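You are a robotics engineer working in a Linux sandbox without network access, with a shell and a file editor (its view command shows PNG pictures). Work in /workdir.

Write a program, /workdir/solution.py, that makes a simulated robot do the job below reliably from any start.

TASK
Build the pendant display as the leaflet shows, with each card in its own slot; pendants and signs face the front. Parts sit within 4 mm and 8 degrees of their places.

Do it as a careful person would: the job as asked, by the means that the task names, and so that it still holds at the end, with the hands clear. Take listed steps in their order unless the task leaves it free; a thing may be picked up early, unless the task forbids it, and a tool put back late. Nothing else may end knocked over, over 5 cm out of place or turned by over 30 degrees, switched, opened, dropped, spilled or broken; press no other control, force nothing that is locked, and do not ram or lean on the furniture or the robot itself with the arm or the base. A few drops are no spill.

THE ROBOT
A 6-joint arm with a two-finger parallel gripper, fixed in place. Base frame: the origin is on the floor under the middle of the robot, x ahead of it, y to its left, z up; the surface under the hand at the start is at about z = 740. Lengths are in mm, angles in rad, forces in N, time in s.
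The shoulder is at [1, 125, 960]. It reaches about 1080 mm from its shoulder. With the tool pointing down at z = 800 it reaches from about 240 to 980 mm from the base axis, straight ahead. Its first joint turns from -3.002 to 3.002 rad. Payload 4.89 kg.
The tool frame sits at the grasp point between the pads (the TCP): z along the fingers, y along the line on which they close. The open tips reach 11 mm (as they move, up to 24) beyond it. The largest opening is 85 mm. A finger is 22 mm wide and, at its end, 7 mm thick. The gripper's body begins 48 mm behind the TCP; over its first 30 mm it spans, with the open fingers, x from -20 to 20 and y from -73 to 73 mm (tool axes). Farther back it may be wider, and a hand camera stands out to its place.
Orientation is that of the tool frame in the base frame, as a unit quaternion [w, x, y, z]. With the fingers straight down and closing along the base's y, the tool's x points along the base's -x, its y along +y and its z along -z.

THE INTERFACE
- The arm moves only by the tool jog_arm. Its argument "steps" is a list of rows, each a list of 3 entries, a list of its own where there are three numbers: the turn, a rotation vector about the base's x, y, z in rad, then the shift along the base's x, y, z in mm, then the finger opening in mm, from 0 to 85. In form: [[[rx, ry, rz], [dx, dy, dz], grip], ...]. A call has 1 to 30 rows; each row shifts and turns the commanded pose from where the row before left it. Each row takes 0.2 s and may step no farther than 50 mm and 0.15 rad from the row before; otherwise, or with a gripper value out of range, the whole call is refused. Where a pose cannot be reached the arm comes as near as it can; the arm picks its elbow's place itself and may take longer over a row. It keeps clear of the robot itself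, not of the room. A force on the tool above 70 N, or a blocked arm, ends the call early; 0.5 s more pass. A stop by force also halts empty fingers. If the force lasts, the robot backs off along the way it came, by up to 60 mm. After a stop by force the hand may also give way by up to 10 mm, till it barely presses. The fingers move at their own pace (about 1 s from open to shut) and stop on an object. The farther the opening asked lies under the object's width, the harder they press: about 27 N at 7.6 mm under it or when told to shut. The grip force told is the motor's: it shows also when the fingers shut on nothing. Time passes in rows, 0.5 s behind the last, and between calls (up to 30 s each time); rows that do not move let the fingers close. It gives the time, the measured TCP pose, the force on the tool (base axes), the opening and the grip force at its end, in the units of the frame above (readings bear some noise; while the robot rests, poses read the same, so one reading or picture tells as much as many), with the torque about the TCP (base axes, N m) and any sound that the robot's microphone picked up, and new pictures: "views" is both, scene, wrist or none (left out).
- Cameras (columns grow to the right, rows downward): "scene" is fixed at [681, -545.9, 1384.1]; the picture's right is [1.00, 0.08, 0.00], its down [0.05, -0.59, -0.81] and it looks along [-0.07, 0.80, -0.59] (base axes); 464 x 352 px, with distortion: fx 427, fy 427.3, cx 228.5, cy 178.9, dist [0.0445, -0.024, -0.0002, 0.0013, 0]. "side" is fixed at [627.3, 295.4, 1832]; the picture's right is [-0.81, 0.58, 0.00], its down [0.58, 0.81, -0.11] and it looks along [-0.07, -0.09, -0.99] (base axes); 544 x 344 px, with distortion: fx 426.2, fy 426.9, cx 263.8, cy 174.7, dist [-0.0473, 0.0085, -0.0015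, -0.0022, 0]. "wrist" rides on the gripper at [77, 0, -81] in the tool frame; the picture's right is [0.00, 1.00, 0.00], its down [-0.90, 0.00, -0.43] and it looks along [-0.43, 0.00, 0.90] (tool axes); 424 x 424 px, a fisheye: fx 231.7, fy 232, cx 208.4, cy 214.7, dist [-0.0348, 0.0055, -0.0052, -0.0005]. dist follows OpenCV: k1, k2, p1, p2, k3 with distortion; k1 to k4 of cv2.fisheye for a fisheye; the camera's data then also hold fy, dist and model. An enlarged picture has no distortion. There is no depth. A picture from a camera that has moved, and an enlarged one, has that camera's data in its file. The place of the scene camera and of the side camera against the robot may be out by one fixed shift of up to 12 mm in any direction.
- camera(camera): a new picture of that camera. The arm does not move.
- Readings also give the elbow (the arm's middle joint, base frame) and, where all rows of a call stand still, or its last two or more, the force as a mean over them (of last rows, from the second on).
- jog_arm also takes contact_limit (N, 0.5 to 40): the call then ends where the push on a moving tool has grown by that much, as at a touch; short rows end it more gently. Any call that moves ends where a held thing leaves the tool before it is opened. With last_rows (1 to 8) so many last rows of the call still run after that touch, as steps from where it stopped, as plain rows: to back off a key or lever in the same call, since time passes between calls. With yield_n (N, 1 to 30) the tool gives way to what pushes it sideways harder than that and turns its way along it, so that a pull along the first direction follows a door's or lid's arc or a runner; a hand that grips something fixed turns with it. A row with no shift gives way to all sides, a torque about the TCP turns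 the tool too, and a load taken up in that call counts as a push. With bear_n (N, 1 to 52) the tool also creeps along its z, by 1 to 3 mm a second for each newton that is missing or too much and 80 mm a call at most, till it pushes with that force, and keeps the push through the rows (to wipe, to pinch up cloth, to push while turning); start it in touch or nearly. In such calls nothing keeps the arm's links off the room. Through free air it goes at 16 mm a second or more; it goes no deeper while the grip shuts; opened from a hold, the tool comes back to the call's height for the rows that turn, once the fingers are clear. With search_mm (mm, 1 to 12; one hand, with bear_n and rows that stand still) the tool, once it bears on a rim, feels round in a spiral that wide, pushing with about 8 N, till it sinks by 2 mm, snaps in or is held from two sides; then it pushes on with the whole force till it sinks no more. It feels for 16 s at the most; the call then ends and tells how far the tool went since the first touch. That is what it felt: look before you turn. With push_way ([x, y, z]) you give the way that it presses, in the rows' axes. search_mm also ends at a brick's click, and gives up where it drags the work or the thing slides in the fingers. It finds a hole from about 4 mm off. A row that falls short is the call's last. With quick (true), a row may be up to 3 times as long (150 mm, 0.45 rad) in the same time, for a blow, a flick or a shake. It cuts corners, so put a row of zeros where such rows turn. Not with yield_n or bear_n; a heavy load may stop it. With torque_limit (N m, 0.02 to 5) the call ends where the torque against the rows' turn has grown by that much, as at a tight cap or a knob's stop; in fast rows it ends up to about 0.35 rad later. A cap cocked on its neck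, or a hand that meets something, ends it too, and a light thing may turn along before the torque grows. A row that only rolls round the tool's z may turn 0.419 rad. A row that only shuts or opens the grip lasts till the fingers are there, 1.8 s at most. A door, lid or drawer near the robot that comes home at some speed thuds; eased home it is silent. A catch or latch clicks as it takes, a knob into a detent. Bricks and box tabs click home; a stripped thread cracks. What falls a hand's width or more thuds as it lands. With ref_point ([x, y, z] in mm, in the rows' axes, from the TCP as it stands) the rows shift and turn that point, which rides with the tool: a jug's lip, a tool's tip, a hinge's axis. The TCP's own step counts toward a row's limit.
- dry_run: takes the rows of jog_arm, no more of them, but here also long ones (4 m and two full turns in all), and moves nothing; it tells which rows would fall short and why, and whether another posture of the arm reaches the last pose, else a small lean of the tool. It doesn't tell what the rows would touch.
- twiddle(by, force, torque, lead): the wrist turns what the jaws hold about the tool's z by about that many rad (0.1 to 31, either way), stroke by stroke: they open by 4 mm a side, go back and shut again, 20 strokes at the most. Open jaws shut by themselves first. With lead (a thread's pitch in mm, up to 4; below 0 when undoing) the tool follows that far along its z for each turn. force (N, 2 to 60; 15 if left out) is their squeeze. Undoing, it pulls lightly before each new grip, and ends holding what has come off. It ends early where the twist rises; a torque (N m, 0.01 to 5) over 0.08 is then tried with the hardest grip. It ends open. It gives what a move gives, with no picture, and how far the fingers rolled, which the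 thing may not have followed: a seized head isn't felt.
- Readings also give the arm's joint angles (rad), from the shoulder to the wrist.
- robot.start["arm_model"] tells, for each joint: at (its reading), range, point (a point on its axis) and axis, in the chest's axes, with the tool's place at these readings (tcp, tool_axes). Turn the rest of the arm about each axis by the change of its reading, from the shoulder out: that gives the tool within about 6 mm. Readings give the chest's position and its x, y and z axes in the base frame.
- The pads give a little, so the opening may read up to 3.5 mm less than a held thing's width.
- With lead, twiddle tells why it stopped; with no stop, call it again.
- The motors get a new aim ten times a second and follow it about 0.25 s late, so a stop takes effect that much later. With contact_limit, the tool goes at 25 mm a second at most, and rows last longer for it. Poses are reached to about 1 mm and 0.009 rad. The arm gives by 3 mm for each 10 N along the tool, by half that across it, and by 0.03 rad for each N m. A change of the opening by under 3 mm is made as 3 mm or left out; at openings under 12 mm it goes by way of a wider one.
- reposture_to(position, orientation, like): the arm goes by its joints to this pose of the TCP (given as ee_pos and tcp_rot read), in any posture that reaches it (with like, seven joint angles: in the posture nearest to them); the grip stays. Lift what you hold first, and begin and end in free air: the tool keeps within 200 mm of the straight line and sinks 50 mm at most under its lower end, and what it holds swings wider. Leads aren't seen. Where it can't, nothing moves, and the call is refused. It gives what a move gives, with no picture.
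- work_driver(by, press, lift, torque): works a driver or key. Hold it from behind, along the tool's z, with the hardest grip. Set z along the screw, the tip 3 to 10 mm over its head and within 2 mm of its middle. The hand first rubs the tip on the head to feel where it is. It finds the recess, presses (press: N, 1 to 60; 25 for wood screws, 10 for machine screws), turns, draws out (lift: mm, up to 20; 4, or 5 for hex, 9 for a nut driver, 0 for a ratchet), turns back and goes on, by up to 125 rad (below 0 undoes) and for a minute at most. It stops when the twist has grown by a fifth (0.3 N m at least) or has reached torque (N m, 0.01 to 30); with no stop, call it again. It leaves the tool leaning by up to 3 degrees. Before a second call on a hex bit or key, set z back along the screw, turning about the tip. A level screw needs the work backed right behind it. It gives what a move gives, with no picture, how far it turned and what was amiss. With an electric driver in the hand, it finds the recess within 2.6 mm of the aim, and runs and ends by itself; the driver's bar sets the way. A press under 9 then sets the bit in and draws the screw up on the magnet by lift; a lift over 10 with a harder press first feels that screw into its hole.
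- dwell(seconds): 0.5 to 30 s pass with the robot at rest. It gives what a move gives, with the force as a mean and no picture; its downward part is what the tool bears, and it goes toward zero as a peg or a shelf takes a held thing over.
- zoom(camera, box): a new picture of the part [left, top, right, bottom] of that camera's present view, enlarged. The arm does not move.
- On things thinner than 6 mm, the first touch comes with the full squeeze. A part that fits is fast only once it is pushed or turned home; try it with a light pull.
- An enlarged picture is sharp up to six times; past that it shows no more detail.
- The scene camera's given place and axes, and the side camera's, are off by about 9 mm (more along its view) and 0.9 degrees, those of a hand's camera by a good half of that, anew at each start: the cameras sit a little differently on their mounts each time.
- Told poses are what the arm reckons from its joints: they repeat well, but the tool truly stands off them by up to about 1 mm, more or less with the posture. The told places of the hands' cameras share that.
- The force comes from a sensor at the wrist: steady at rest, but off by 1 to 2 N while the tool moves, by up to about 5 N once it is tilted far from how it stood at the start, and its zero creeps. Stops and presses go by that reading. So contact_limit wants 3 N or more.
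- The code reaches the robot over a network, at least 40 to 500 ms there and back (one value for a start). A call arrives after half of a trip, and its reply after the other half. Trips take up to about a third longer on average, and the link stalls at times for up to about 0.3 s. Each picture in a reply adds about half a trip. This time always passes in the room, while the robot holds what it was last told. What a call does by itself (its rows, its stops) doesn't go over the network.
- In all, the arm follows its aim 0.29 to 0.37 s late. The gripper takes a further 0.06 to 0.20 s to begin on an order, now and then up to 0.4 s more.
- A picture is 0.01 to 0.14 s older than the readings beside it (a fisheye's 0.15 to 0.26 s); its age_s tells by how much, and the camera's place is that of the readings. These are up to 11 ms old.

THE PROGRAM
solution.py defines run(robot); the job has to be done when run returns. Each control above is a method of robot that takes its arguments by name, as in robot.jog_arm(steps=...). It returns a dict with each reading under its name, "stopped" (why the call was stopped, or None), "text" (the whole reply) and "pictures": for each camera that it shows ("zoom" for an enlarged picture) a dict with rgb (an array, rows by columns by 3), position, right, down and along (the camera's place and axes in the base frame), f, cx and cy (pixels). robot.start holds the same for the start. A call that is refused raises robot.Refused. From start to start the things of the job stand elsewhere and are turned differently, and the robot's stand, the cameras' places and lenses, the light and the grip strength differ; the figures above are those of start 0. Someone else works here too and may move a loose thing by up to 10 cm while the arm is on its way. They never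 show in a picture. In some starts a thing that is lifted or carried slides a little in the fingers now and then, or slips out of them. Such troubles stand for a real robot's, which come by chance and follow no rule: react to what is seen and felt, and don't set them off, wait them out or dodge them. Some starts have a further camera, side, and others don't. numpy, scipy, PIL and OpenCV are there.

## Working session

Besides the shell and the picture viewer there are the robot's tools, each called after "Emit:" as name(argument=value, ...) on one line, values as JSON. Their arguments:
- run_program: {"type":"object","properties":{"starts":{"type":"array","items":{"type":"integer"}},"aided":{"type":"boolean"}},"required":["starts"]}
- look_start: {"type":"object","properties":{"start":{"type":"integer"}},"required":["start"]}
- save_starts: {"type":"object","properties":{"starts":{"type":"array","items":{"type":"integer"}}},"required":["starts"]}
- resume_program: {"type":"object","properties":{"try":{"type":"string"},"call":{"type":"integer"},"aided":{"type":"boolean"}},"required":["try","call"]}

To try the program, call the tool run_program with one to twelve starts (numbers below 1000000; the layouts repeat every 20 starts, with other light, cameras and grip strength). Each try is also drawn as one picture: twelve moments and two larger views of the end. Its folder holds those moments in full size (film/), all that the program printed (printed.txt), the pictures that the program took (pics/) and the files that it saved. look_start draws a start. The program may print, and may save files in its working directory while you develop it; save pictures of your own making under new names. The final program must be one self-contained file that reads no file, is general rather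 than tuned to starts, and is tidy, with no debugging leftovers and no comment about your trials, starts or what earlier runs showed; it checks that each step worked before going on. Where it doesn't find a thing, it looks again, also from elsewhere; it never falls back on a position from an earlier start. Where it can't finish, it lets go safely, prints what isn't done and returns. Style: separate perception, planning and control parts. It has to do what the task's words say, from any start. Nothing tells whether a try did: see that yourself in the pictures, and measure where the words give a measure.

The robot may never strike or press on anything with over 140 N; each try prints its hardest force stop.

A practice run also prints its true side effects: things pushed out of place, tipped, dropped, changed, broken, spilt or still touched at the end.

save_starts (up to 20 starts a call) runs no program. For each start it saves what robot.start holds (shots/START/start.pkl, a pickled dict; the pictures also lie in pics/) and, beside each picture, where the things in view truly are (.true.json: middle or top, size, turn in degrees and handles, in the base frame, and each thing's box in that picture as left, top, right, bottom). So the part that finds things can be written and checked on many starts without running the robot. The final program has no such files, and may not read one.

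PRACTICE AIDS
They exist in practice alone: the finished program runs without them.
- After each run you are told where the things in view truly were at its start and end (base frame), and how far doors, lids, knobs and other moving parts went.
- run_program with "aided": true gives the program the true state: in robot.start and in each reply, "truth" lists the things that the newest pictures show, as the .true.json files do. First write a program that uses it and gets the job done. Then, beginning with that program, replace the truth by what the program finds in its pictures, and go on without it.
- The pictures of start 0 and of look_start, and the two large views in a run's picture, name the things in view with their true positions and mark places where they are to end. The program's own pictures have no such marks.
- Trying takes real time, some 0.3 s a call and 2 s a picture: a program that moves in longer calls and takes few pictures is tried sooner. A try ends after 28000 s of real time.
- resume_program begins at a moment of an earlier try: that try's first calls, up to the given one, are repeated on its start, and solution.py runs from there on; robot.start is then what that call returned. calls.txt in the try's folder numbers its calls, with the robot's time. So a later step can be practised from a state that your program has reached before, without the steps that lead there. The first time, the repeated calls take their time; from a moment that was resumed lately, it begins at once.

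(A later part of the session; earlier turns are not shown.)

```bash
cd /workdir && ls -la . src dev runs tmp | head -150 && wc -l src/*.py dev/*.py
```

```text
.:
total 72
drwxr-xr-x 10 agent agent  4096 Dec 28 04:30 .
drwxr-xr-x 22 root  root   4096 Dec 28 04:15 ..
drwxr-xr-x  2 agent agent  4096 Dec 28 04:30 __pycache__
drwxr-xr-x  2 agent agent  4096 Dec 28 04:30 dev
drwxr-xr-x  2 agent agent  4096 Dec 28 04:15 pics
drwxr-xr-x  7 agent agent  4096 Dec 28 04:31 runs
drwxr-xr-x 22 agent agent  4096 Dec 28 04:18 shots
-rw-r--r--  1 agent agent 31949 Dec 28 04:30 solution.py
drwxr-xr-x  2 agent agent  4096 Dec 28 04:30 src
drwxr-xr-x  3 agent agent  4096 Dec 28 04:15 start0
drwxr-xr-x  2 agent agent  4096 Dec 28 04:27 tmp

dev:
total 32
drwxr-xr-x  2 agent agent 4096 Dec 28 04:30 .
drwxr-xr-x 10 agent agent 4096 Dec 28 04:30 ..
-rwxr-xr-x  1 agent agent  152 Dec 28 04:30 build.sh
-rw-r--r--  1 agent agent 1990 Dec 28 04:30 collect.py
-rw-r--r--  1 agent agent 1779 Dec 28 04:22 geo.py
-rw-r--r--  1 agent agent 1498 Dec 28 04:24 load.py
-rw-r--r--  1 agent agent 1066 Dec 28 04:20 show.py
-rw-r--r--  1 agent agent 2092 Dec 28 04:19 x_lib.py

runs:
total 28
drwxr-xr-x  7 agent agent 4096 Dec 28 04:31 .
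drwxr-xr-x 10 agent agent 4096 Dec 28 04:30 ..
drwxr-xr-x  4 agent agent 4096 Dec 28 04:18 002_start0
drwxr-xr-x  4 agent agent 4096 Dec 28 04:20 003_start12
drwxr-xr-x  4 agent agent 4096 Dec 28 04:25 004_start12
drwxr-xr-x  4 agent agent 4096 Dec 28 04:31 005_start0
drwxr-xr-x  4 agent agent 4096 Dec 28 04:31 005_start1

src:
total 48
drwxr-xr-x  2 agent agent 4096 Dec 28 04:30 .
drwxr-xr-x 10 agent agent 4096 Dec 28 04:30 ..
-rw-r--r--  1 agent agent 4543 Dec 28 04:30 10_geometry.py
-rw-r--r--  1 agent agent 7257 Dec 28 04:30 20_models.py
-rw-r--r--  1 agent agent 8953 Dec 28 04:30 30_vision.py
-rw-r--r--  1 agent agent 6265 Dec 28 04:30 40_planning.py
-rw-r--r--  1 agent agent 2941 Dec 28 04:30 50_control.py

tmp:
total 4772
drwxr-xr-x  2 agent agent    4096 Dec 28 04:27 .
drwxr-xr-x 10 agent agent    4096 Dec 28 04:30 ..
-rw-r--r--  1 agent agent 1051039 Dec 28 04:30 a.png
-rw-r--r--  1 agent agent 2217903 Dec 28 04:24 b.png
-rw-r--r--  1 agent agent 1565627 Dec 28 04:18 c.png
-rw-r--r--  1 agent agent    4326 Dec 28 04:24 cal3.pkl
-rw-r--r--  1 agent agent     764 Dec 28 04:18 lst.py
-rw-r--r--  1 agent agent     600 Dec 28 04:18 mont.py
-rw-r--r--  1 agent agent     767 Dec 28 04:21 t1.py
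-rw-r--r--  1 agent agent    1013 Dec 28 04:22 t2.py
-rw-r--r--  1 agent agent    1142 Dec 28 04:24 t3.py
-rw-r--r--  1 agent agent    1189 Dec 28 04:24 t4.py
-rw-r--r--  1 agent agent    1520 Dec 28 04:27 t5.py
  131 src/10_geometry.py
  150 src/20_models.py
  173 src/30_vision.py
  127 src/40_planning.py
   76 src/50_control.py
   40 dev/collect.py
   30 dev/geo.py
   26 dev/load.py
   19 dev/show.py
   39 dev/x_lib.py
  811 total
```

```bash
cd /workdir && cat src/10_geometry.py src/20_models.py
```

```text
"""Builds the pendant display as its leaflet shows.

The hand camera is calibrated on the display's base, and models of the parts are fitted to the edges in
its pictures. Each part is located just before it is gripped, measured again in the hand together with its
seat, lowered under a force limit and checked once it has been let go.

Parts: geometry, models, perception, planning, control, and the job that ties them together.
"""

import itertools

import cv2
import numpy as np
from scipy import fft, ndimage
from scipy.optimize import least_squares, linear_sum_assignment
from scipy.spatial.transform import Rotation

# ======================================================================
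# Geometry (mm, rad; poses are 4 x 4 matrices)
# ======================================================================

DEG = np.pi / 180
UP = np.array([0.0, 0.0, 1.0])
CORNERS = np.array(list(itertools.product((-1.0, 1.0), repeat=3)))


def pose(position=(0, 0, 0), turn=(0, 0, 0)):
    """The pose with this position and this rotation vector."""
    result = np.eye(4)
    result[:3, :3] = cv2.Rodrigues(np.array(turn, float))[0]
    result[:3, 3] = position
    return result


def shift(x=0.0, y=0.0, z=0.0):
    return pose((x, y, z))


def spin(x=0.0, y=0.0, z=0.0):
    return pose(turn=(x, y, z))


def turn_of(matrix):
    return Rotation.from_matrix(matrix[:3, :3]).as_rotvec()


def twist(frame):
    """Position and rotation vector of a pose, as six numbers."""
    return np.r_[frame[:3, 3], turn_of(frame)]


def inverse(frame):
    result = np.eye(4)
    result[:3, :3] = frame[:3, :3].T
    result[:3, 3] = -frame[:3, :3].T @ frame[:3, 3]
    return result


def apply(frame, points):
    return np.asarray(points, float) @ frame[:3, :3].T + frame[:3, 3]


def unit(vectors):
    return vectors / (np.linalg.norm(vectors, axis=-1, keepdims=True) + 1e-12)


def wrap(angle):
    return (angle + np.pi) % (2 * np.pi) - np.pi


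def heading(frame):
    """The direction of a pose's x axis, seen from above."""
    return np.arctan2(frame[1, 0], frame[0, 0])


def level(position, direction):
    return pose(position, (0, 0, direction))


def step_between(a, b):
    """Shift and turn, in the room's axes, that lead from one pose to another."""
    return np.r_[b[:3, 3] - a[:3, 3], turn_of(b[:3, :3] @ a[:3, :3].T)]


def stepped(frame, step):
    result = spin(*step[3:]) @ frame
    result[:3, 3] = frame[:3, 3] + step[:3]
    return result


def box(x, y, z):
    """A box as the map from the cube [-1, 1]^3; each side is a range, or a number for plus and minus that."""
    low, high = np.array([(-r, r) if np.isscalar(r) else sorted(r) for r in (x, y, z)], float).T
    return shift(*(low + high) / 2) @ np.diag(np.r_[(high - low) / 2, 1])


def bar(a, b, width, radius):
    """A box round the line between two points of the y-z plane."""
    way = np.subtract(b, a)
    return pose((0, *a), (np.arctan2(way[1], way[0]), 0, 0)) @ box(width, (0, np.hypot(*way)), radius)


def corners_of(boxes):
    return np.einsum("nij,kj->nki", boxes[:, :3, :3], CORNERS) + boxes[:, None, :3, 3]


def rays_hit(origin, ends, boxes, skin=0.2):
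    """Which straight lines from origin to ends pass through one of the boxes, deeper than its skin."""
    back = np.linalg.inv(boxes)
    limits = 1 - skin / np.linalg.norm(boxes[:, :3, :3], axis=1)
    start = back[:, :3, :3] @ origin + back[:, :3, 3]
    way = np.einsum("nij,pj->pni", back[:, :3, :3], ends - origin) + 1e-12
    first, second = (-limits - start) / way, (limits - start) / way
    enter, leave = np.minimum(first, second).max(2), np.maximum(first, second).min(2)
    return ((enter < leave) & (leave > 0) & (enter < 1)).any(1)


def clearance(first, second, enough=40.0):
    """The least gap between two sets of boxes by separating axes, up to enough; below zero they overlap."""
    spans = [np.abs(boxes[:, :3, :3]).sum(2) for boxes in (first, second)]
    apart = np.abs(first[:, None, :3, 3] - second[None, :, :3, 3]) - spans[0][:, None] - spans[1][None]
    i, j = np.nonzero(apart.max(2) < enough)
    if not len(i):
        return enough
    a, b = first[i, :3, :3].transpose(0, 2, 1), second[j, :3, :3].transpose(0, 2, 1)
    crossed = np.cross(unit(a)[:, :, None], unit(b)[:, None]).reshape(-1, 9, 3)
    axes = unit(np.concatenate([a, b, crossed + 1e-7], 1))
    gaps = np.abs(np.einsum("nki,ni->nk", axes, first[i, :3, 3] - second[j, :3, 3]))
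    gaps -= np.abs(axes @ np.concatenate([a, b], 1).transpose(0, 2, 1)).sum(2)
    return min(gaps.max(1).min(), enough)


# ======================================================================
# Models. A part's origin is the middle of its underside, x runs along
# its long side, y towards its back and z up.
# ======================================================================

def loop(corners):
    corners = [np.array(c, float) for c in corners]
    return list(zip(corners, corners[1:] + corners[:1]))


def rim(x, y, z, at=(0, 0)):
    """The outline of a level rectangle with these half sizes."""
    return loop([(at[0] + a * x, at[1] + b * y, z) for a, b in ((-1, -1), (1, -1), (1, 1), (-1, 1))])


def ring(radius, z, at):
    return loop([(at[0] + radius * np.cos(a), at[1] + radius * np.sin(a), z) for a in np.arange(10) * np.pi / 5])


def plate(outline, half):
    """The edges of an upright plate with this outline in x and z."""
    faces = [edge for y in (-half, half) for edge in loop([(x, y, z) for x, z in outline])]
    return faces + [((x, -half, z), (x, half, z)) for x, z in outline]


def rounded_plate(x, half, height, radius):
    """The edges of an upright rectangular plate with rounded corners."""
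    cut = 0.3 * radius
    right = [(x - radius, 0), (x - cut, cut), (x, radius), (x, height - radius), (x - cut, height - cut),
             (x - radius, height)]
    outline = right + [(-a, b) for a, b in reversed(right)]
    return plate(outline, half)[:24] + [((a, -half, b), (a, half, b)) for a, b in outline[1::3]]


class Shape:
    """A part's solid boxes, and the points along its edges that pictures are searched for.

    rods are round bars, seen by their flanks; sunk edges lie in a recess of the top.
    """

    def __init__(self, boxes, edges, spacing, rods=(), sunk=()):
        self.boxes = np.array(boxes)
        self.corners = corners_of(self.boxes).reshape(-1, 3)
        self.low, self.high = self.corners.min(0), self.corners.max(0)
        self.middle = (self.low + self.high) / 2
        lines = [(a, b, 0.0, 0.0) for a, b in edges]
        lines += [(a, b, side * radius, 0.0) for a, b, radius in rods for side in (-1, 1)]
        lines += [(a, b, 0.0, BOARD - a[2]) for a, b in sunk]
        rows = []
        for a, b, radius, depth in lines:
            a, b = np.array(a, float), np.array(b, float)
            length = np.linalg.norm(b - a)
            count = max(round(length / spacing), min(round(length / 1.2), 3), 1)
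            rows += [np.r_[a + (b - a) * (i + 0.5) / count, (b - a) / length, radius, depth] for i in range(count)]
        rows = np.array(rows).reshape(-1, 8)
        self.points, self.tangents, self.radii, self.depths = rows[:, :3], rows[:, 3:6], rows[:, 6], rows[:, 7]


TABLE_HEIGHT = 740.0                                    # roughly; it is measured at each start
BOARD = 18.0                                            # thickness of base, tray, rack and rails
SOCKET = 14.0                                           # depth of the slots that sides and cards stand in
GROOVE_X, GROOVE_Y, NAME_SLOT_Y = 130.0, 15.0, -68.0
STEPS = ((-46.0, 24.0), (-10.0, 46.0), (26.0, 68.0))    # a side's pegs: place along it, height of the step
PEG = 12.5
FORK_X, FORK_FLOOR, FORK_TOP = 54.0, 110.0, 132.0
SLOT_X = (-90.0, -30.0, 30.0, 90.0)
RACK_SLOTS = [(x, y) for y in (-62.0, -10.0, 42.0, 94.0) for x in (-72.0, 0.0, 72.0)]

BASE = Shape([box(145, 85, (0, BOARD))], rim(145, 85, BOARD), 5,
             sunk=[e for x in (-GROOVE_X, GROOVE_X) for e in rim(6.3, 62.3, BOARD - 1.3, (x, GROOVE_Y))]
             + rim(50.5, 1.8, BOARD - 1.3, (0, NAME_SLOT_Y)))
SIDE = Shape([box(62, 6, (0, 24)), box((-26, 62), 6, (0, 46)), box((10, 62), 6, (0, 68)), box((46, 62), 6, (0, 110)),
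              box((46, 51.7), 6, (0, 132)), box((56.3, 62), 6, (0, 132))],
             plate([(-62, 0), (-62, 24), (-26, 24), (-26, 46), (10, 46), (10, 68), (46, 68), (46, 132), (50.4, 132),
                    (51.7, 130.5), (51.7, 110), (56.3, 110), (56.3, 130.5), (57.6, 132), (62, 132), (62, 0)], 6), 3,
             rods=[((x, 0, z + 1), (x, 0, z + 9), 2.5) for x, z in STEPS])
RAIL = Shape([box(140, 12, (0, BOARD))],
             plate([(-140, 0), (-140, BOARD), (140, BOARD), (140, 0)], 12)
             + [e for x in (-120, 120) for e in loop([(x, -12, 0), (x, -12, BOARD), (x, 12, BOARD), (x, 12, 0)])]
             + [e for x in (-GROOVE_X, GROOVE_X) for e in ring(3.2, BOARD, (x, 0))], 4,
             sunk=[e for x in SLOT_X for e in rim(22.3, 1.4, BOARD - 1.6, (x, 0))])
HEADER = Shape([box(142, 2, (0, 58))], rounded_plate(142, 2, 58, 3), 4)
NAMEPLATE = Shape([box(50, 1.5, (0, 32))], plate([(-50, 0), (-50, 32), (50, 32), (50, 0)], 1.5), 2.5)
CARD = Shape([box(22, 1, (0, 62))], rounded_plate(22, 1, 62, 2.5), 3)
TRAY = Shape([box(155, 122, (0, BOARD))], rim(155, 122, BOARD), 6)
RACK = Shape([box(110, 132, (0, BOARD))], rim(110, 132, BOARD), 5)
LEAFLET = Shape([box(213, (0, 4), (0, 304))], loop([(-213, 0, 0), (213, 0, 0), (213, 0, 304), (-213, 0, 304)]), 8)
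LEAFLET_LEAN = spin(x=-31 * DEG)

CAMERA_IN_TOOL = pose((77, 0, -82), (0, -25.4 * DEG, 0)) @ spin(z=np.pi / 2)
POINTING_DOWN = spin(y=np.pi)


def fingertip(opening):
    """How far the fingertips reach beyond the tool's origin."""
    return np.sqrt(57.5 ** 2 - (opening / 2 - 5.5) ** 2) - 33.2


def finger_boxes(opening):
    """Both fingers with their linkages, in the tool's frame."""
    half, tip = opening / 2, fingertip(opening)
    crank = 0.8 * (1 - opening / 85) - 0.12
    pivot, knuckle = (half + 7.7, tip - 44.5), (half + 27, tip - 50.5)
    elbow = (33 + 32 * np.cos(crank), -84 + 32 * np.sin(crank))
    finger = np.array([box(11, (half, half + 7), (tip - 38, tip)),
                       box(11, (half + 6, half + 12), (tip - 38, tip - 11)),
                       bar((half + 7, tip - 42), (half + 29, tip - 49), 11, 5.5),
                       bar(np.add(knuckle, (-2, 3)), np.add(elbow, (2, -3)), 13, 6.5),
                       bar(np.add(pivot, (0, 5)), (13, -78), 19.5, 6.5),
                       bar(elbow, (30, -84), 13, 8)])
    return np.concatenate([finger, spin(z=np.pi) @ finger])


def hand_boxes(opening):
    """The whole hand with its camera, in the tool's frame."""
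    return np.concatenate([finger_boxes(opening), [box(20, 32, (-78, -48)), box(40, 44, (-150, -76)),
                                                   box((30, 104), 18, (-125, -72)), box((-66, -30), 30, (-150, -88)),
                                                   box(48, 48, (-300, -140))]])


class Body:
    """A thing in the room, with its pose as far as it is known."""

    def __init__(self, name, shape, frame):
        self.name, self.shape, self.pose = name, shape, frame

    @property
    def boxes(self):
        return self.pose @ self.shape.boxes

    @property
    def corners(self):
        return apply(self.pose, self.shape.corners)

    @property
    def middle(self):
        return apply(self.pose, self.shape.middle)

    def at(self, frame):
        return Body(self.name, self.shape, frame)

    def distance_to(self, frame):
        """How far the corner that is farthest from its place in that pose would have to go."""
        return np.linalg.norm(self.corners - apply(frame, self.shape.corners), axis=1).max()


def boxes_of(bodies):
    return np.concatenate([body.boxes for body in bodies])
```

```bash
cd /workdir && cat src/30_vision.py src/50_control.py
```

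```text
# ======================================================================
# Perception: pictures, and fitting the models' edges to them
# ======================================================================

class View:
    """One picture with its camera. mount is how the camera truly sits against its told place."""

    def __init__(self, picture, mount=None, opening=None):
        self.rgb = np.asarray(picture["rgb"], np.float32)
        axes = np.array([picture["right"], picture["down"], picture["along"]], float).T
        self.told = pose(picture["position"], turn_of(axes))
        self.mount = np.eye(4) if mount is None else mount
        self.focal = np.array([picture["f"], picture.get("fy", picture["f"])], float)
        self.centre = np.array([picture["cx"], picture["cy"]], float)
        self.dist = np.array(picture.get("dist", np.zeros(5)), float)
        self.fisheye = picture.get("model") == "fisheye"
        self.size = np.array(self.rgb.shape[1::-1])
        self.smooth = cv2.GaussianBlur(self.rgb, (0, 0), 0.7)
        self.floor = 0.25 * np.percentile(self.rgb.mean(2), 80) + 4
        self.free = self.field_of_view(opening)

    @property
    def camera(self):
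        return self.told @ self.mount

    @property
    def tool(self):
        return self.told @ inverse(CAMERA_IN_TOOL)

    def lens(self, points):
        """Pixels of points given in the camera's frame."""
        flat, depth, k = points[..., :2], points[..., 2:], self.dist
        if self.fisheye:
            radius = np.linalg.norm(flat, axis=-1, keepdims=True) + 1e-9
            angle = np.minimum(np.arctan2(radius, depth), 1.4)
            square = angle ** 2
            flat = flat / radius * angle * (1 + square * (k[0] + square * (k[1] + square * (k[2] + square * k[3]))))
        else:
            flat = flat / np.maximum(depth, 1.0)
            if k.any():
                square = np.minimum((flat ** 2).sum(-1, keepdims=True), 1.0)
                flat = flat * (1 + square * (k[0] + square * k[1]))
        return self.centre + self.focal * flat

    def project(self, points):
        return self.lens(apply(inverse(self.camera), points))

    def field_of_view(self, opening, margin=1.0):
        """The pixels that show the room, not the lens's rim or the gripper with a margin in mm round it."""
        free = np.zeros(self.rgb.shape[:2], np.uint8)
        free[2:-2, 2:-2] = 1
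        if self.fisheye:
            rows, columns = np.indices(free.shape)
            free[np.hypot(columns - self.centre[0], rows - self.centre[1]) > 0.98 * self.focal[0]] = 0
        if opening is not None:
            boxes = np.concatenate([finger_boxes(opening), [box(22, 46, (-100, -46))]])
            grown = 1 + margin / np.linalg.norm(boxes[:, :3, :3], axis=1)
            boxes[:, :3, :3] *= grown[:, None]
            for corners in corners_of(inverse(CAMERA_IN_TOOL @ self.mount) @ boxes):
                pixels = self.lens(((corners[:, None] + corners[None]) / 2).reshape(-1, 3))
                cv2.fillConvexPoly(free, cv2.convexHull(np.clip(pixels, -9999, 9999).round().astype(np.int32)), 0)
        return free.astype(bool)

    def shows(self, pixels):
        whole = np.clip(np.rint(pixels), 0, self.size - 1).astype(int)
        return self.free[whole[..., 1], whole[..., 0]]

    def hidden(self, points, bodies):
        """Which points lie behind one of the bodies."""
        return rays_hit(self.camera[:3, 3], points, boxes_of(bodies))

    def sample(self, pixels, image=None):
        pixels = pixels.astype(np.float32)
        image = self.smooth if image is None else image
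        return cv2.remap(image, pixels[..., 0], pixels[..., 1], cv2.INTER_LINEAR, borderMode=cv2.BORDER_REPLICATE)


class Trace:
    """The edge points of one body that one picture should show."""

    def __init__(self, view, body, scene):
        self.view, self.body, shape = view, body, body.shape
        sight = unit(shape.points - apply(inverse(body.pose), view.camera[:3, 3]))
        across = np.cross(shape.tangents, sight)
        points = shape.points + unit(across) * shape.radii[:, None]
        keep = view.shows(view.project(apply(body.pose, points))) & (np.linalg.norm(across, axis=1) > 0.2)
        raised = points + shape.depths[:, None] * UP
        keep[keep] = ~view.hidden(apply(body.pose, raised[keep]), [body] + [b for b in scene if b is not body])
        self.points, self.tangents = points[keep], shape.tangents[keep]

    def linearise(self):
        """Pixels, edge normals, and how the edges move along these with the body's and the camera's pose."""
        view = self.view
        relative = inverse(view.camera) @ self.body.pose
        seen = apply(relative, self.points)
        self.pixels = view.lens(seen)
        slopes = np.stack([(view.lens(seen + 0.1 * e) - self.pixels) / 0.1 for e in np.eye(3)], -1)
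        along = unit(np.einsum("nij,nj->ni", slopes, self.tangents @ relative[:3, :3].T))
        self.normals = along[:, ::-1] * [-1, 1]
        pull = np.einsum("ni,nij->nj", self.normals, slopes)
        self.scale = np.linalg.norm(pull, axis=1)
        own = pull @ relative[:3, :3]
        self.by_body = np.hstack([own, np.cross(self.points, own)])
        self.by_camera = -np.hstack([pull, np.cross(seen, pull)])

    def profiles(self, reach):
        """Edge contrast at each whole pixel within reach along the normals."""
        steps = np.arange(-reach - 1, reach + 2)[None, :, None]
        line = self.pixels[:, None] + steps * self.normals[:, None]
        along = self.normals[:, None, ::-1] * [1, -1]
        colours = np.mean([self.view.sample(line + t * along) for t in (-2.4, -1.2, 0, 1.2, 2.4)], 0)
        slope = np.linalg.norm(colours[:, 2:] - colours[:, :-2], axis=2)
        return slope * self.view.shows(line[:, 1:-1]), colours[:, 1:-1].mean(2) + self.view.floor

    def match(self, blur):
        """For each point the offset of the likeliest edge in the picture, and how distinct that is."""
        spread = np.maximum(blur * self.scale, 1.2)[:, None]
        reach = int(min(2.5 * spread.max(), 40)) + 1
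        slope, level = self.profiles(reach)
        left, mid, right = slope[:, :-2], slope[:, 1:-1], slope[:, 2:]
        offsets = np.arange(1 - reach, reach) + 0.5 * (left - right) / np.minimum(left + right - 2 * mid, -1e-6)
        strength = distinct(mid / level[:, 1:-1]) * (mid >= left) * (mid > right)
        best = np.arange(len(mid)), (strength * np.exp(-0.5 * np.minimum((offsets / spread) ** 2, 60))).argmax(1)
        self.offsets, self.spread = np.clip(offsets[best], -reach, reach), spread[:, 0]
        self.strength = strength[best]


def distinct(contrast):
    return contrast ** 2 / (contrast ** 2 + 0.1 ** 2)


def refine(views, freedom, scene=(), blurs=(1.5, 1.0, 0.7, 0.5, 0.35, 0.3), mount_freedom=None):
    """Moves bodies onto the pictures' edges and tells how well each fits (0 to 1).

    freedom maps each body to how far it is likely to be off (six numbers, its own axes).
    With mount_freedom the camera's seat is fitted as well, and each arm pose may be off a little.
    """
    bodies = list(freedom)
    scene = bodies + [b for b in scene if b not in freedom]
    priors = [freedom[b] for b in bodies]
    stands = []
    if mount_freedom is not None:
        stands = sorted({view.stand for view in views})
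        priors += [mount_freedom] + [(0.15, 0.15, 0.15, 3e-4, 3e-4, 3e-4)] * len(stands)
    weights = 1 / np.maximum(np.concatenate(priors), 1e-7) ** 2
    moved = np.zeros(len(weights))
    for blur in blurs:
        traces = [t for t in (Trace(v, b, scene) for v in views for b in bodies) if len(t.points)]
        for _ in range(2):
            normal, right = np.diag(weights), -weights * moved
            for trace in traces:
                trace.linearise()
                trace.match(blur)
                trust = trace.strength * np.maximum(1 - (trace.offsets / (2.2 * trace.spread)) ** 2, 0) ** 2
                trust = trust / (1.0 + (0.2 * trace.scale) ** 2)
                rows = np.zeros((len(trust), len(priors), 6))
                rows[:, bodies.index(trace.body)] = trace.by_body
                if stands:
                    rows[:, len(bodies)] = rows[:, len(bodies) + 1 + stands.index(trace.view.stand)] = trace.by_camera
                rows = rows.reshape(len(trust), -1)
                normal += rows.T @ (rows * trust[:, None])
                right += rows.T @ (trust * trace.offsets)
            step = np.linalg.solve(normal, right)
            moved += step
            step = step.reshape(-1, 6)
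            for body, change in zip(bodies, step):
                body.pose = body.pose @ pose(change[:3], change[3:])
            for view in views if stands else ():
                change = step[len(bodies)] + step[len(bodies) + 1 + stands.index(view.stand)]
                view.mount = view.mount @ pose(change[:3], change[3:])
    return traces, moved.reshape(-1, 6)


# ======================================================================
# Control: the robot's calls, in terms of poses
# ======================================================================

class Trouble(Exception):
    """A step did not go as planned."""


class Slipped(Trouble):
    """The held part has left the fingers."""


class Arm:
    """Moves the tool through poses and takes pictures with the hand's camera."""

    def __init__(self, robot):
        self.robot, self.reading = robot, robot.start
        self.chain = Chain(robot.start)
        self.aim, self.grip = self.tool, min(robot.start["opening"], 85.0)
        self.mount = np.eye(4)
        self.held_width = 0.0
        self.wide = View(robot.start["pictures"]["wrist"])
        self.bias = (self.wide.told @ inverse(CAMERA_IN_TOOL))[:3, 3] - self.tool[:3, 3]

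    @property
    def tool(self):
        w, x, y, z = self.reading["tcp_rot"]
        return pose(self.reading["ee_pos"], Rotation.from_quat([x, y, z, w]).as_rotvec())

    @property
    def joints(self):
        return np.array(self.reading["joint angles"])[self.chain.live]

    @property
    def opening(self):
        return float(np.clip(max(self.reading["opening"], self.held_width), 0, 85))

    def follow(self, poses, rest=1, **options):
        """Goes through the poses; gives the reason if the robot stopped on the way."""
        rows, last = [], self.aim
        for frame in list(poses) + [poses[-1]] * rest:
            step = step_between(last, frame)
            rows.append([step[3:].tolist(), step[:3].tolist(), float(self.grip)])
            last = frame
        for first in range(0, len(rows), 30):
            self.reading = self.robot.jog_arm(steps=rows[first:first + 30], **options)
            if self.reading["stopped"]:
                self.aim = self.tool
                return self.reading["stopped"]
        self.aim = last
        return None

        self.grip = opening
        return self.follow([self.aim], rest=2)

    def view(self, picture):
        view = View(picture, self.mount, self.opening)
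        view.told = shift(*-self.bias) @ view.told
        return view

    def photo(self):
        """The hand camera's whole picture."""
        return self.view(self.robot.camera(camera="wrist")["pictures"]["wrist"])

    def close_up(self, points):
        """An enlarged picture of the part of the view that holds these points."""
        pixels = self.wide.lens(apply(inverse(self.tool @ CAMERA_IN_TOOL @ self.mount), points))
        pixels = np.clip(pixels, 0, self.wide.size)
        low, high = pixels.min(0), pixels.max(0)
        half = np.clip((high - low).max() / 2 + 8, 36, 125)
        middle = np.clip((low + high) / 2, half, self.wide.size - half)
        frame = [float(v) for v in np.r_[middle - half, middle + half]]
        return self.view(self.robot.zoom(camera="wrist", box=frame)["pictures"]["zoom"])
```

```bash
cd /workdir && cat src/40_planning.py dev/collect.py dev/load.py dev/show.py dev/build.sh tmp/mont.py
```

```text
# ======================================================================
# Planning: what the arm can reach, and how it gets there untouched
# ======================================================================

class Chain:
    """The arm's kinematics, from the model that the robot gives of itself."""

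    def __init__(self, start):
        model = start["arm_model"]
        chest = pose(start["chest position"], turn_of(np.array(start["chest axes"]).T))
        self.live = [i for i, axis in enumerate(model["axis"]) if np.any(axis)]
        self.zero, self.range = np.array(model["at"])[self.live], np.array(model["range"])[self.live]
        self.points = apply(chest, np.array(model["point"])[self.live])
        self.axes = unit(np.array(model["axis"])[self.live] @ chest[:3, :3].T)
        self.tool = chest @ pose(model["tcp"], turn_of(np.array(model["tool_axes"]).T))

    def forward(self, joints):
        """The tool's pose, and each joint's point and axis."""
        frame, points, axes = np.eye(4), [], []
        for point, axis, angle in zip(self.points, self.axes, joints - self.zero):
            points.append(apply(frame, point))
            axes.append(frame[:3, :3] @ axis)
            link = pose(turn=axis * angle)
            link[:3, 3] = point - link[:3, :3] @ point
            frame = frame @ link
        return frame @ self.tool, np.array(points), np.array(axes)

    def solve(self, target, joints):
        """The joint angles for a pose that lie next to the given ones, limits aside; None if there are none."""
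        for _ in range(30):
            tool, points, axes = self.forward(joints)
            error = step_between(tool, target) * [1, 1, 1, 300, 300, 300]
            if np.abs(error).max() < 1:
                return joints
            slopes = np.hstack([np.cross(axes, tool[:3, 3] - points), axes * 300]).T
            change = np.linalg.solve(slopes.T @ slopes + 25 * np.eye(len(joints)), slopes.T @ error)
            joints = joints + change / max(1, np.abs(change).max() / 0.4)
        return None

    def allows(self, joints, spare=0.06):
        """Whether these angles keep off the joints' ends, a stretched elbow and a flat wrist."""
        return (joints is not None and (joints > self.range[:, 0] + spare).all()
                and (joints < self.range[:, 1] - spare).all() and joints[2] > 0.3 and np.sin(joints[4]) > 0.3)

    def posture(self, target):
        """The angles with which the arm reaches a pose in its usual posture, or None."""
        seed = self.zero.copy()
        seed[0] += wrap(np.arctan2(target[1, 3], target[0, 3]) - np.arctan2(self.tool[1, 3], self.tool[0, 3]))
        seed[-1] += turn_of(inverse(self.forward(seed)[0]) @ target)[2]
        joints = self.solve(target, seed)
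        if joints is not None:
            joints[-1] = wrap(joints[-1])
        return joints if self.allows(joints, 0.1) else None

    def wrist_boxes(self, joints):
        return np.array([shift(*point) @ box(58, 58, 62) for point in self.forward(joints)[1][3:5]])


def tool_pose(position, direction, pitch=0.0):
    """The tool pointing down with its camera looking that way; pitch raises the camera's gaze."""
    return level(position, direction) @ spin(y=-pitch) @ POINTING_DOWN


def gaze(target, direction, slant, distance):
    """The tool's pose from which the camera looks at a point, slanted from the vertical."""
    tool = tool_pose((0, 0, 0), direction, slant - 25.4 * DEG)
    camera = tool @ CAMERA_IN_TOOL
    return shift(*(target - camera[:3, 2] * distance - camera[:3, 3])) @ tool


def facing(tool):
    """The direction that the camera looks in, seen from above."""
    return np.arctan2(-tool[0, 1], tool[1, 1])


def line(start, end, stride=40.0):
    """Evenly spaced poses on the straight way between two poses, without the first."""
    step = step_between(start, end)
    count = int(np.ceil(max(np.linalg.norm(step[:3]) / stride, np.linalg.norm(step[3:]) / 0.12, 0.1)))
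    return [stepped(start, step * (i + 1) / count) for i in range(count)]


def swing(start, end, turn):
    """Poses from start to end on which the tool turns about the vertical by turn; it starts and ends slowly."""
    rest = step_between(spin(z=turn) @ start, end)[3:]
    way = end[:3, 3] - start[:3, 3]
    count = int(np.ceil(1.5 * max(np.linalg.norm(way) / 45, (abs(turn) + np.linalg.norm(rest)) / 0.14, 0.1)))
    poses = []
    for part in (np.arange(count) + 1) / count:
        part = part * part * (3 - 2 * part)
        frame = spin(z=turn * (part - 1)) @ spin(*rest * part) @ spin(z=turn) @ start
        frame[:3, 3] = start[:3, 3] + way * part
        poses.append(frame)
    return poses


def sweep_clearance(poses, moving, obstacles):
    """The least gap between boxes that ride with the tool through these poses and the obstacles."""
    return clearance((np.array(poses)[:, None] @ moving).reshape(-1, 4, 4), obstacles)


def plan_route(chain, joints, start, end, moving, obstacles):
    """Up, across and down again, as low as leaves room above everything. None if there is no such way."""
    near = wrap(facing(end) - facing(start))
    wanted = min(18, max(sweep_clearance([start, end], moving, obstacles) - 3, 2))
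    for turn in (near, near - np.copysign(2 * np.pi, near)):
        for height in np.arange(min(start[2, 3], end[2, 3]), TABLE_HEIGHT + 520, 15):
            first, last = (shift(z=max(height - frame[2, 3], 0)) @ frame for frame in (start, end))
            across = swing(first, last, turn)
            dense = [p for a, b in zip([first] + across, across) for p in line(a, b, 15)]
            short = np.linalg.norm(step_between(start, end) * [1, 1, 0, 150, 150, 150]) < 25
            if sweep_clearance(dense, moving, obstacles) < (wanted if short else 18):
                continue
            route = line(start, first) + across + line(last, end)
            angles, fine = joints, True
            for frame in route:
                angles = chain.solve(frame, angles)
                fine = chain.allows(angles, 0.02)
                if not fine or clearance(chain.wrist_boxes(angles), obstacles) < 5:
                    break
            else:
                return route
            if not fine:
                break
    return None

def run(robot):
    import pickle
    log=[]
    T=robot.start['truth']; arm=Arm(robot)
    def wrapcall(name):
        f=getattr(robot,name)
        def g(**k):
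            r=f(**k)
            for c,p in r['pictures'].items(): log.append(dict(p,tag=tag[0],ee=arm.reading['ee_pos'],q=arm.reading['tcp_rot'],opening=arm.opening,cam=k['camera']))
            return r
        return g
    class R: pass
    r=R(); r.jog_arm=robot.jog_arm; r.camera=wrapcall('camera'); r.zoom=wrapcall('zoom'); arm.robot=r
    tag=['']
    get=lambda n:[t for t in T if t['name']==n]
    b=get('display base')[0]; c=np.array(b['centre']); B=level(c-[0,0,9],b['yaw']*DEG)
    k=np.mean([t['centre'] for t in T if 'card' in t['name']],0); h=np.array(get('header sign')[0]['centre'])
    t=h+np.array([-72,72,0]); mid=(t+k)/2; mid[2]=758
    obst=np.array([shift(500,200,0)@box(2000,2000,(0,900))])
    def go(p):
        route=plan_route(arm.chain,arm.joints,arm.aim,p,hand_boxes(85),obst)
        if route is None: print('no route',tag); return False
        s=arm.follow(route,rest=2); print(tag,s,np.round(step_between(p,arm.tool),4),arm.joints,np.round(arm.chain.posture(p),3) if arm.chain.posture(p) is not None else None); return True
    e=unit((t-k)*[1,1,0]); d=np.arctan2(-e[0],e[1])
    for i,s in enumerate((260,0,-260)):
        tag[0]='over%d'%i
        if go(gaze(mid+e*s,d,15*DEG,430)): arm.photo()
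    sc=View(robot.start['pictures']['scene'])
    az=np.arctan2(c[1],c[0])
    for i,(dd,sl) in enumerate(((-95,12),(0,42),(95,25))):
        tag[0]='cal%d'%i
        if go(gaze(c,az+dd*DEG,sl*DEG,350)): arm.close_up(apply(B,BASE.corners))
    tag[0]='rack'
    if go(gaze(k,45*DEG,38*DEG,330)): arm.close_up(k+CORNERS*[110,110,10])
    tag[0]='tray'
    if go(gaze(h+[-36,36,0],-45*DEG,25*DEG,340)): arm.close_up(t+CORNERS*[130,130,10])
    tag[0]='leaf'
    p=mid+[215,215,130]
    if go(gaze(p,45*DEG,55*DEG,380)): arm.close_up(p+CORNERS*[110,110,30])
    pickle.dump(log,open('log.pkl','wb'))
import glob,pickle,sys
sys.path.insert(0,'/workdir/dev')
for _f in sorted(glob.glob('/workdir/src/*.py')): exec(compile(open(_f).read(),_f,'exec'))
from show import show, bright
np.set_printoptions(precision=3,suppress=True,linewidth=170)
def overlay(view,bodies,scene=(),k=2,match=True):
    im=cv2.resize(bright(view.rgb),None,fx=k,fy=k,interpolation=cv2.INTER_CUBIC)
    for b in bodies:
        t=Trace(view,b,list(scene)+list(bodies))
        if not len(t.points): continue
        t.linearise(); t.match(0.3)
        for p,o,s,sp in zip(t.pixels,t.offsets,t.strength,t.spread):
            ok=abs(o)<sp and s>0.3
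            cv2.circle(im,tuple(int(round(((c+0.5)*k-0.5)*16)) for c in p),18,(0,255,0) if ok else (255,0,255),-1,cv2.LINE_AA,4)
    return im
def rect(view,T,ax,ay,org,xr,yr,res,grid=10):
    xs=np.arange(xr[0],xr[1],res); ys=np.arange(yr[1],yr[0],-res)
    P=np.array(org)+xs[None,:,None]*np.array(ax)+ys[:,None,None]*np.array(ay)
    uv=view.project(apply(T,P)).astype(np.float32)
    im=cv2.remap(bright(view.rgb),uv[...,0],uv[...,1],cv2.INTER_CUBIC)
    if grid:
        for x in range(int(np.ceil(xr[0]/grid))*grid,int(xr[1]),grid):
            c=min(int(round((x-xr[0])/res)),len(xs)-1); im[::4,c]=(0,0,255); cv2.putText(im,str(x),(c+2,10),0,0.35,(0,0,255),1)
        for y in range(int(np.ceil(yr[0]/grid))*grid,int(yr[1]),grid):
            c=min(int(round((yr[1]-y)/res)),len(ys)-1); im[c,::4]=(0,0,255); cv2.putText(im,str(y),(2,c-2),0,0.35,(0,0,255),1)
    return im
import sys,pickle,cv2,numpy as np
def bright(im):
    im=im.astype(np.float32)/255; p=np.percentile(im,99.5)
    return (np.clip(im/p,0,1)**0.75*255).astype(np.uint8)
def show(ims,out,cols=4,scale=1,labels=None,br=True):
    o=[]
    for k,i in enumerate(ims):
        i=np.ascontiguousarray((bright(i) if br else i)[:,:,::-1])
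        if scale!=1: i=cv2.resize(i,None,fx=scale,fy=scale,interpolation=cv2.INTER_CUBIC if scale>1 else cv2.INTER_AREA)
        if labels: cv2.putText(i,str(labels[k]),(4,16),0,0.55,(0,255,255),1)
        o.append(i)
    h=max(i.shape[0] for i in o); w=max(i.shape[1] for i in o); cols=min(cols,len(o))
    M=np.zeros(((len(o)+cols-1)//cols*h,cols*w,3),np.uint8)
    for k,i in enumerate(o): M[k//cols*h:k//cols*h+i.shape[0],k%cols*w:k%cols*w+i.shape[1]]=i
    cv2.imwrite(out,M)
if __name__=='__main__':
    L=pickle.load(open(sys.argv[1],'rb')); idx=eval(sys.argv[2]); 
    idx=[i for i in idx if i<len(L)]
    show([L[i]['rgb'] for i in idx],sys.argv[3],int(sys.argv[4]),float(sys.argv[5]),[f"{i} {L[i].get('tag','')}" for i in idx])
#!/bin/bash
# usage: build.sh [extra dev files...]
cd /workdir; cat src/*.py "$@" > solution.py; python3 -m py_compile solution.py && wc -l solution.py
import sys, cv2, numpy as np
def mont(files, out, cols, scale=1):
    ims=[cv2.imread(f) for f in files]
    ims=[cv2.resize(i,None,fx=scale,fy=scale,interpolation=cv2.INTER_CUBIC if scale>1 else cv2.INTER_AREA) for i in ims]
    h=max(i.shape[0] for i in ims); w=max(i.shape[1] for i in ims)
    rows=(len(ims)+cols-1)//cols
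    M=np.zeros((rows*h,cols*w,3),np.uint8)
    for k,i in enumerate(ims):
        M[(k//cols)*h:(k//cols)*h+i.shape[0],(k%cols)*w:(k%cols)*w+i.shape[1]]=i
    cv2.imwrite(out,M)
if __name__=='__main__':
    mont(sys.argv[4:],sys.argv[1],int(sys.argv[2]),float(sys.argv[3]))
```

```bash
cd /workdir && cat runs/005_start0/printed.txt | cut -c1-250 | head -30; python3 dev/show.py runs/005_start0/log.pkl "range(9)" tmp/a.png 3 1
```

```text
['over0'] None [-0.1024 -0.3908  0.5047  0.0022  0.0033  0.0017] [ 0.607  0.14   1.55   1.511  1.609 -0.222] [ 0.609  0.14   1.551  1.513  1.611 -0.219]
['over1'] None [0.0783 0.705  0.2047 0.0022 0.0033 0.0017] [ 0.194  0.269  1.4    1.52   1.677 -0.63 ] [ 0.194  0.266  1.406  1.525  1.679 -0.629]
['over2'] None [-0.541   0.3007  0.3047  0.0022  0.0033  0.0017] [-0.082  0.651  0.843  1.381  1.712 -0.908] [-0.082  0.651  0.843  1.382  1.714 -0.905]
['cal0'] None [ 0.1121 -0.1552 -0.2394 -0.0015  0.0005  0.0036] [0.058 0.318 1.592 1.869 1.342 1.398] [0.057 0.317 1.594 1.871 1.341 1.401]
['cal1'] None [-4.150e-01  2.743e-01 -3.162e-01 -3.000e-04  1.300e-03 -2.700e-03] [ 0.024 -0.056  2.244  2.466  1.491 -0.271] [ 0.024 -0.057  2.246  2.467  1.491 -0.274]
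['cal2'] None [-1.030e-01  4.690e-02 -7.722e-01 -3.000e-03 -6.000e-04  2.300e-03] [ 0.014  0.349  1.573  1.925  1.581 -1.957] [ 0.013  0.348  1.572  1.922  1.577 -1.955]
['rack'] None [ 2.272e-01 -4.978e-01 -6.154e-01  4.400e-03  6.000e-04 -2.700e-03] [-0.295  0.482  1.452  2.039  1.375 -1.066] [-0.293  0.48   1.455  2.04   1.377 -1.068]
['tray'] None [ 3.632e-01 -3.632e-01 -5.091e-01 -1.600e-03 -2.000e-03 -5.000e-04] [0.702 0.213 1.709 1.922 1.566 1.487] [0.702 0.213 1.709 1.921 1.564 1.487]
['leaf'] None [ 3.499e-01 -3.626e-01 -9.940e-01 -2.800e-03 -7.000e-04 -3.200e-03] [ 0.182  0.305  1.592  2.334  1.29  -0.539] [ 0.183  0.303  1.593  2.333  1.288 -0.539]
```

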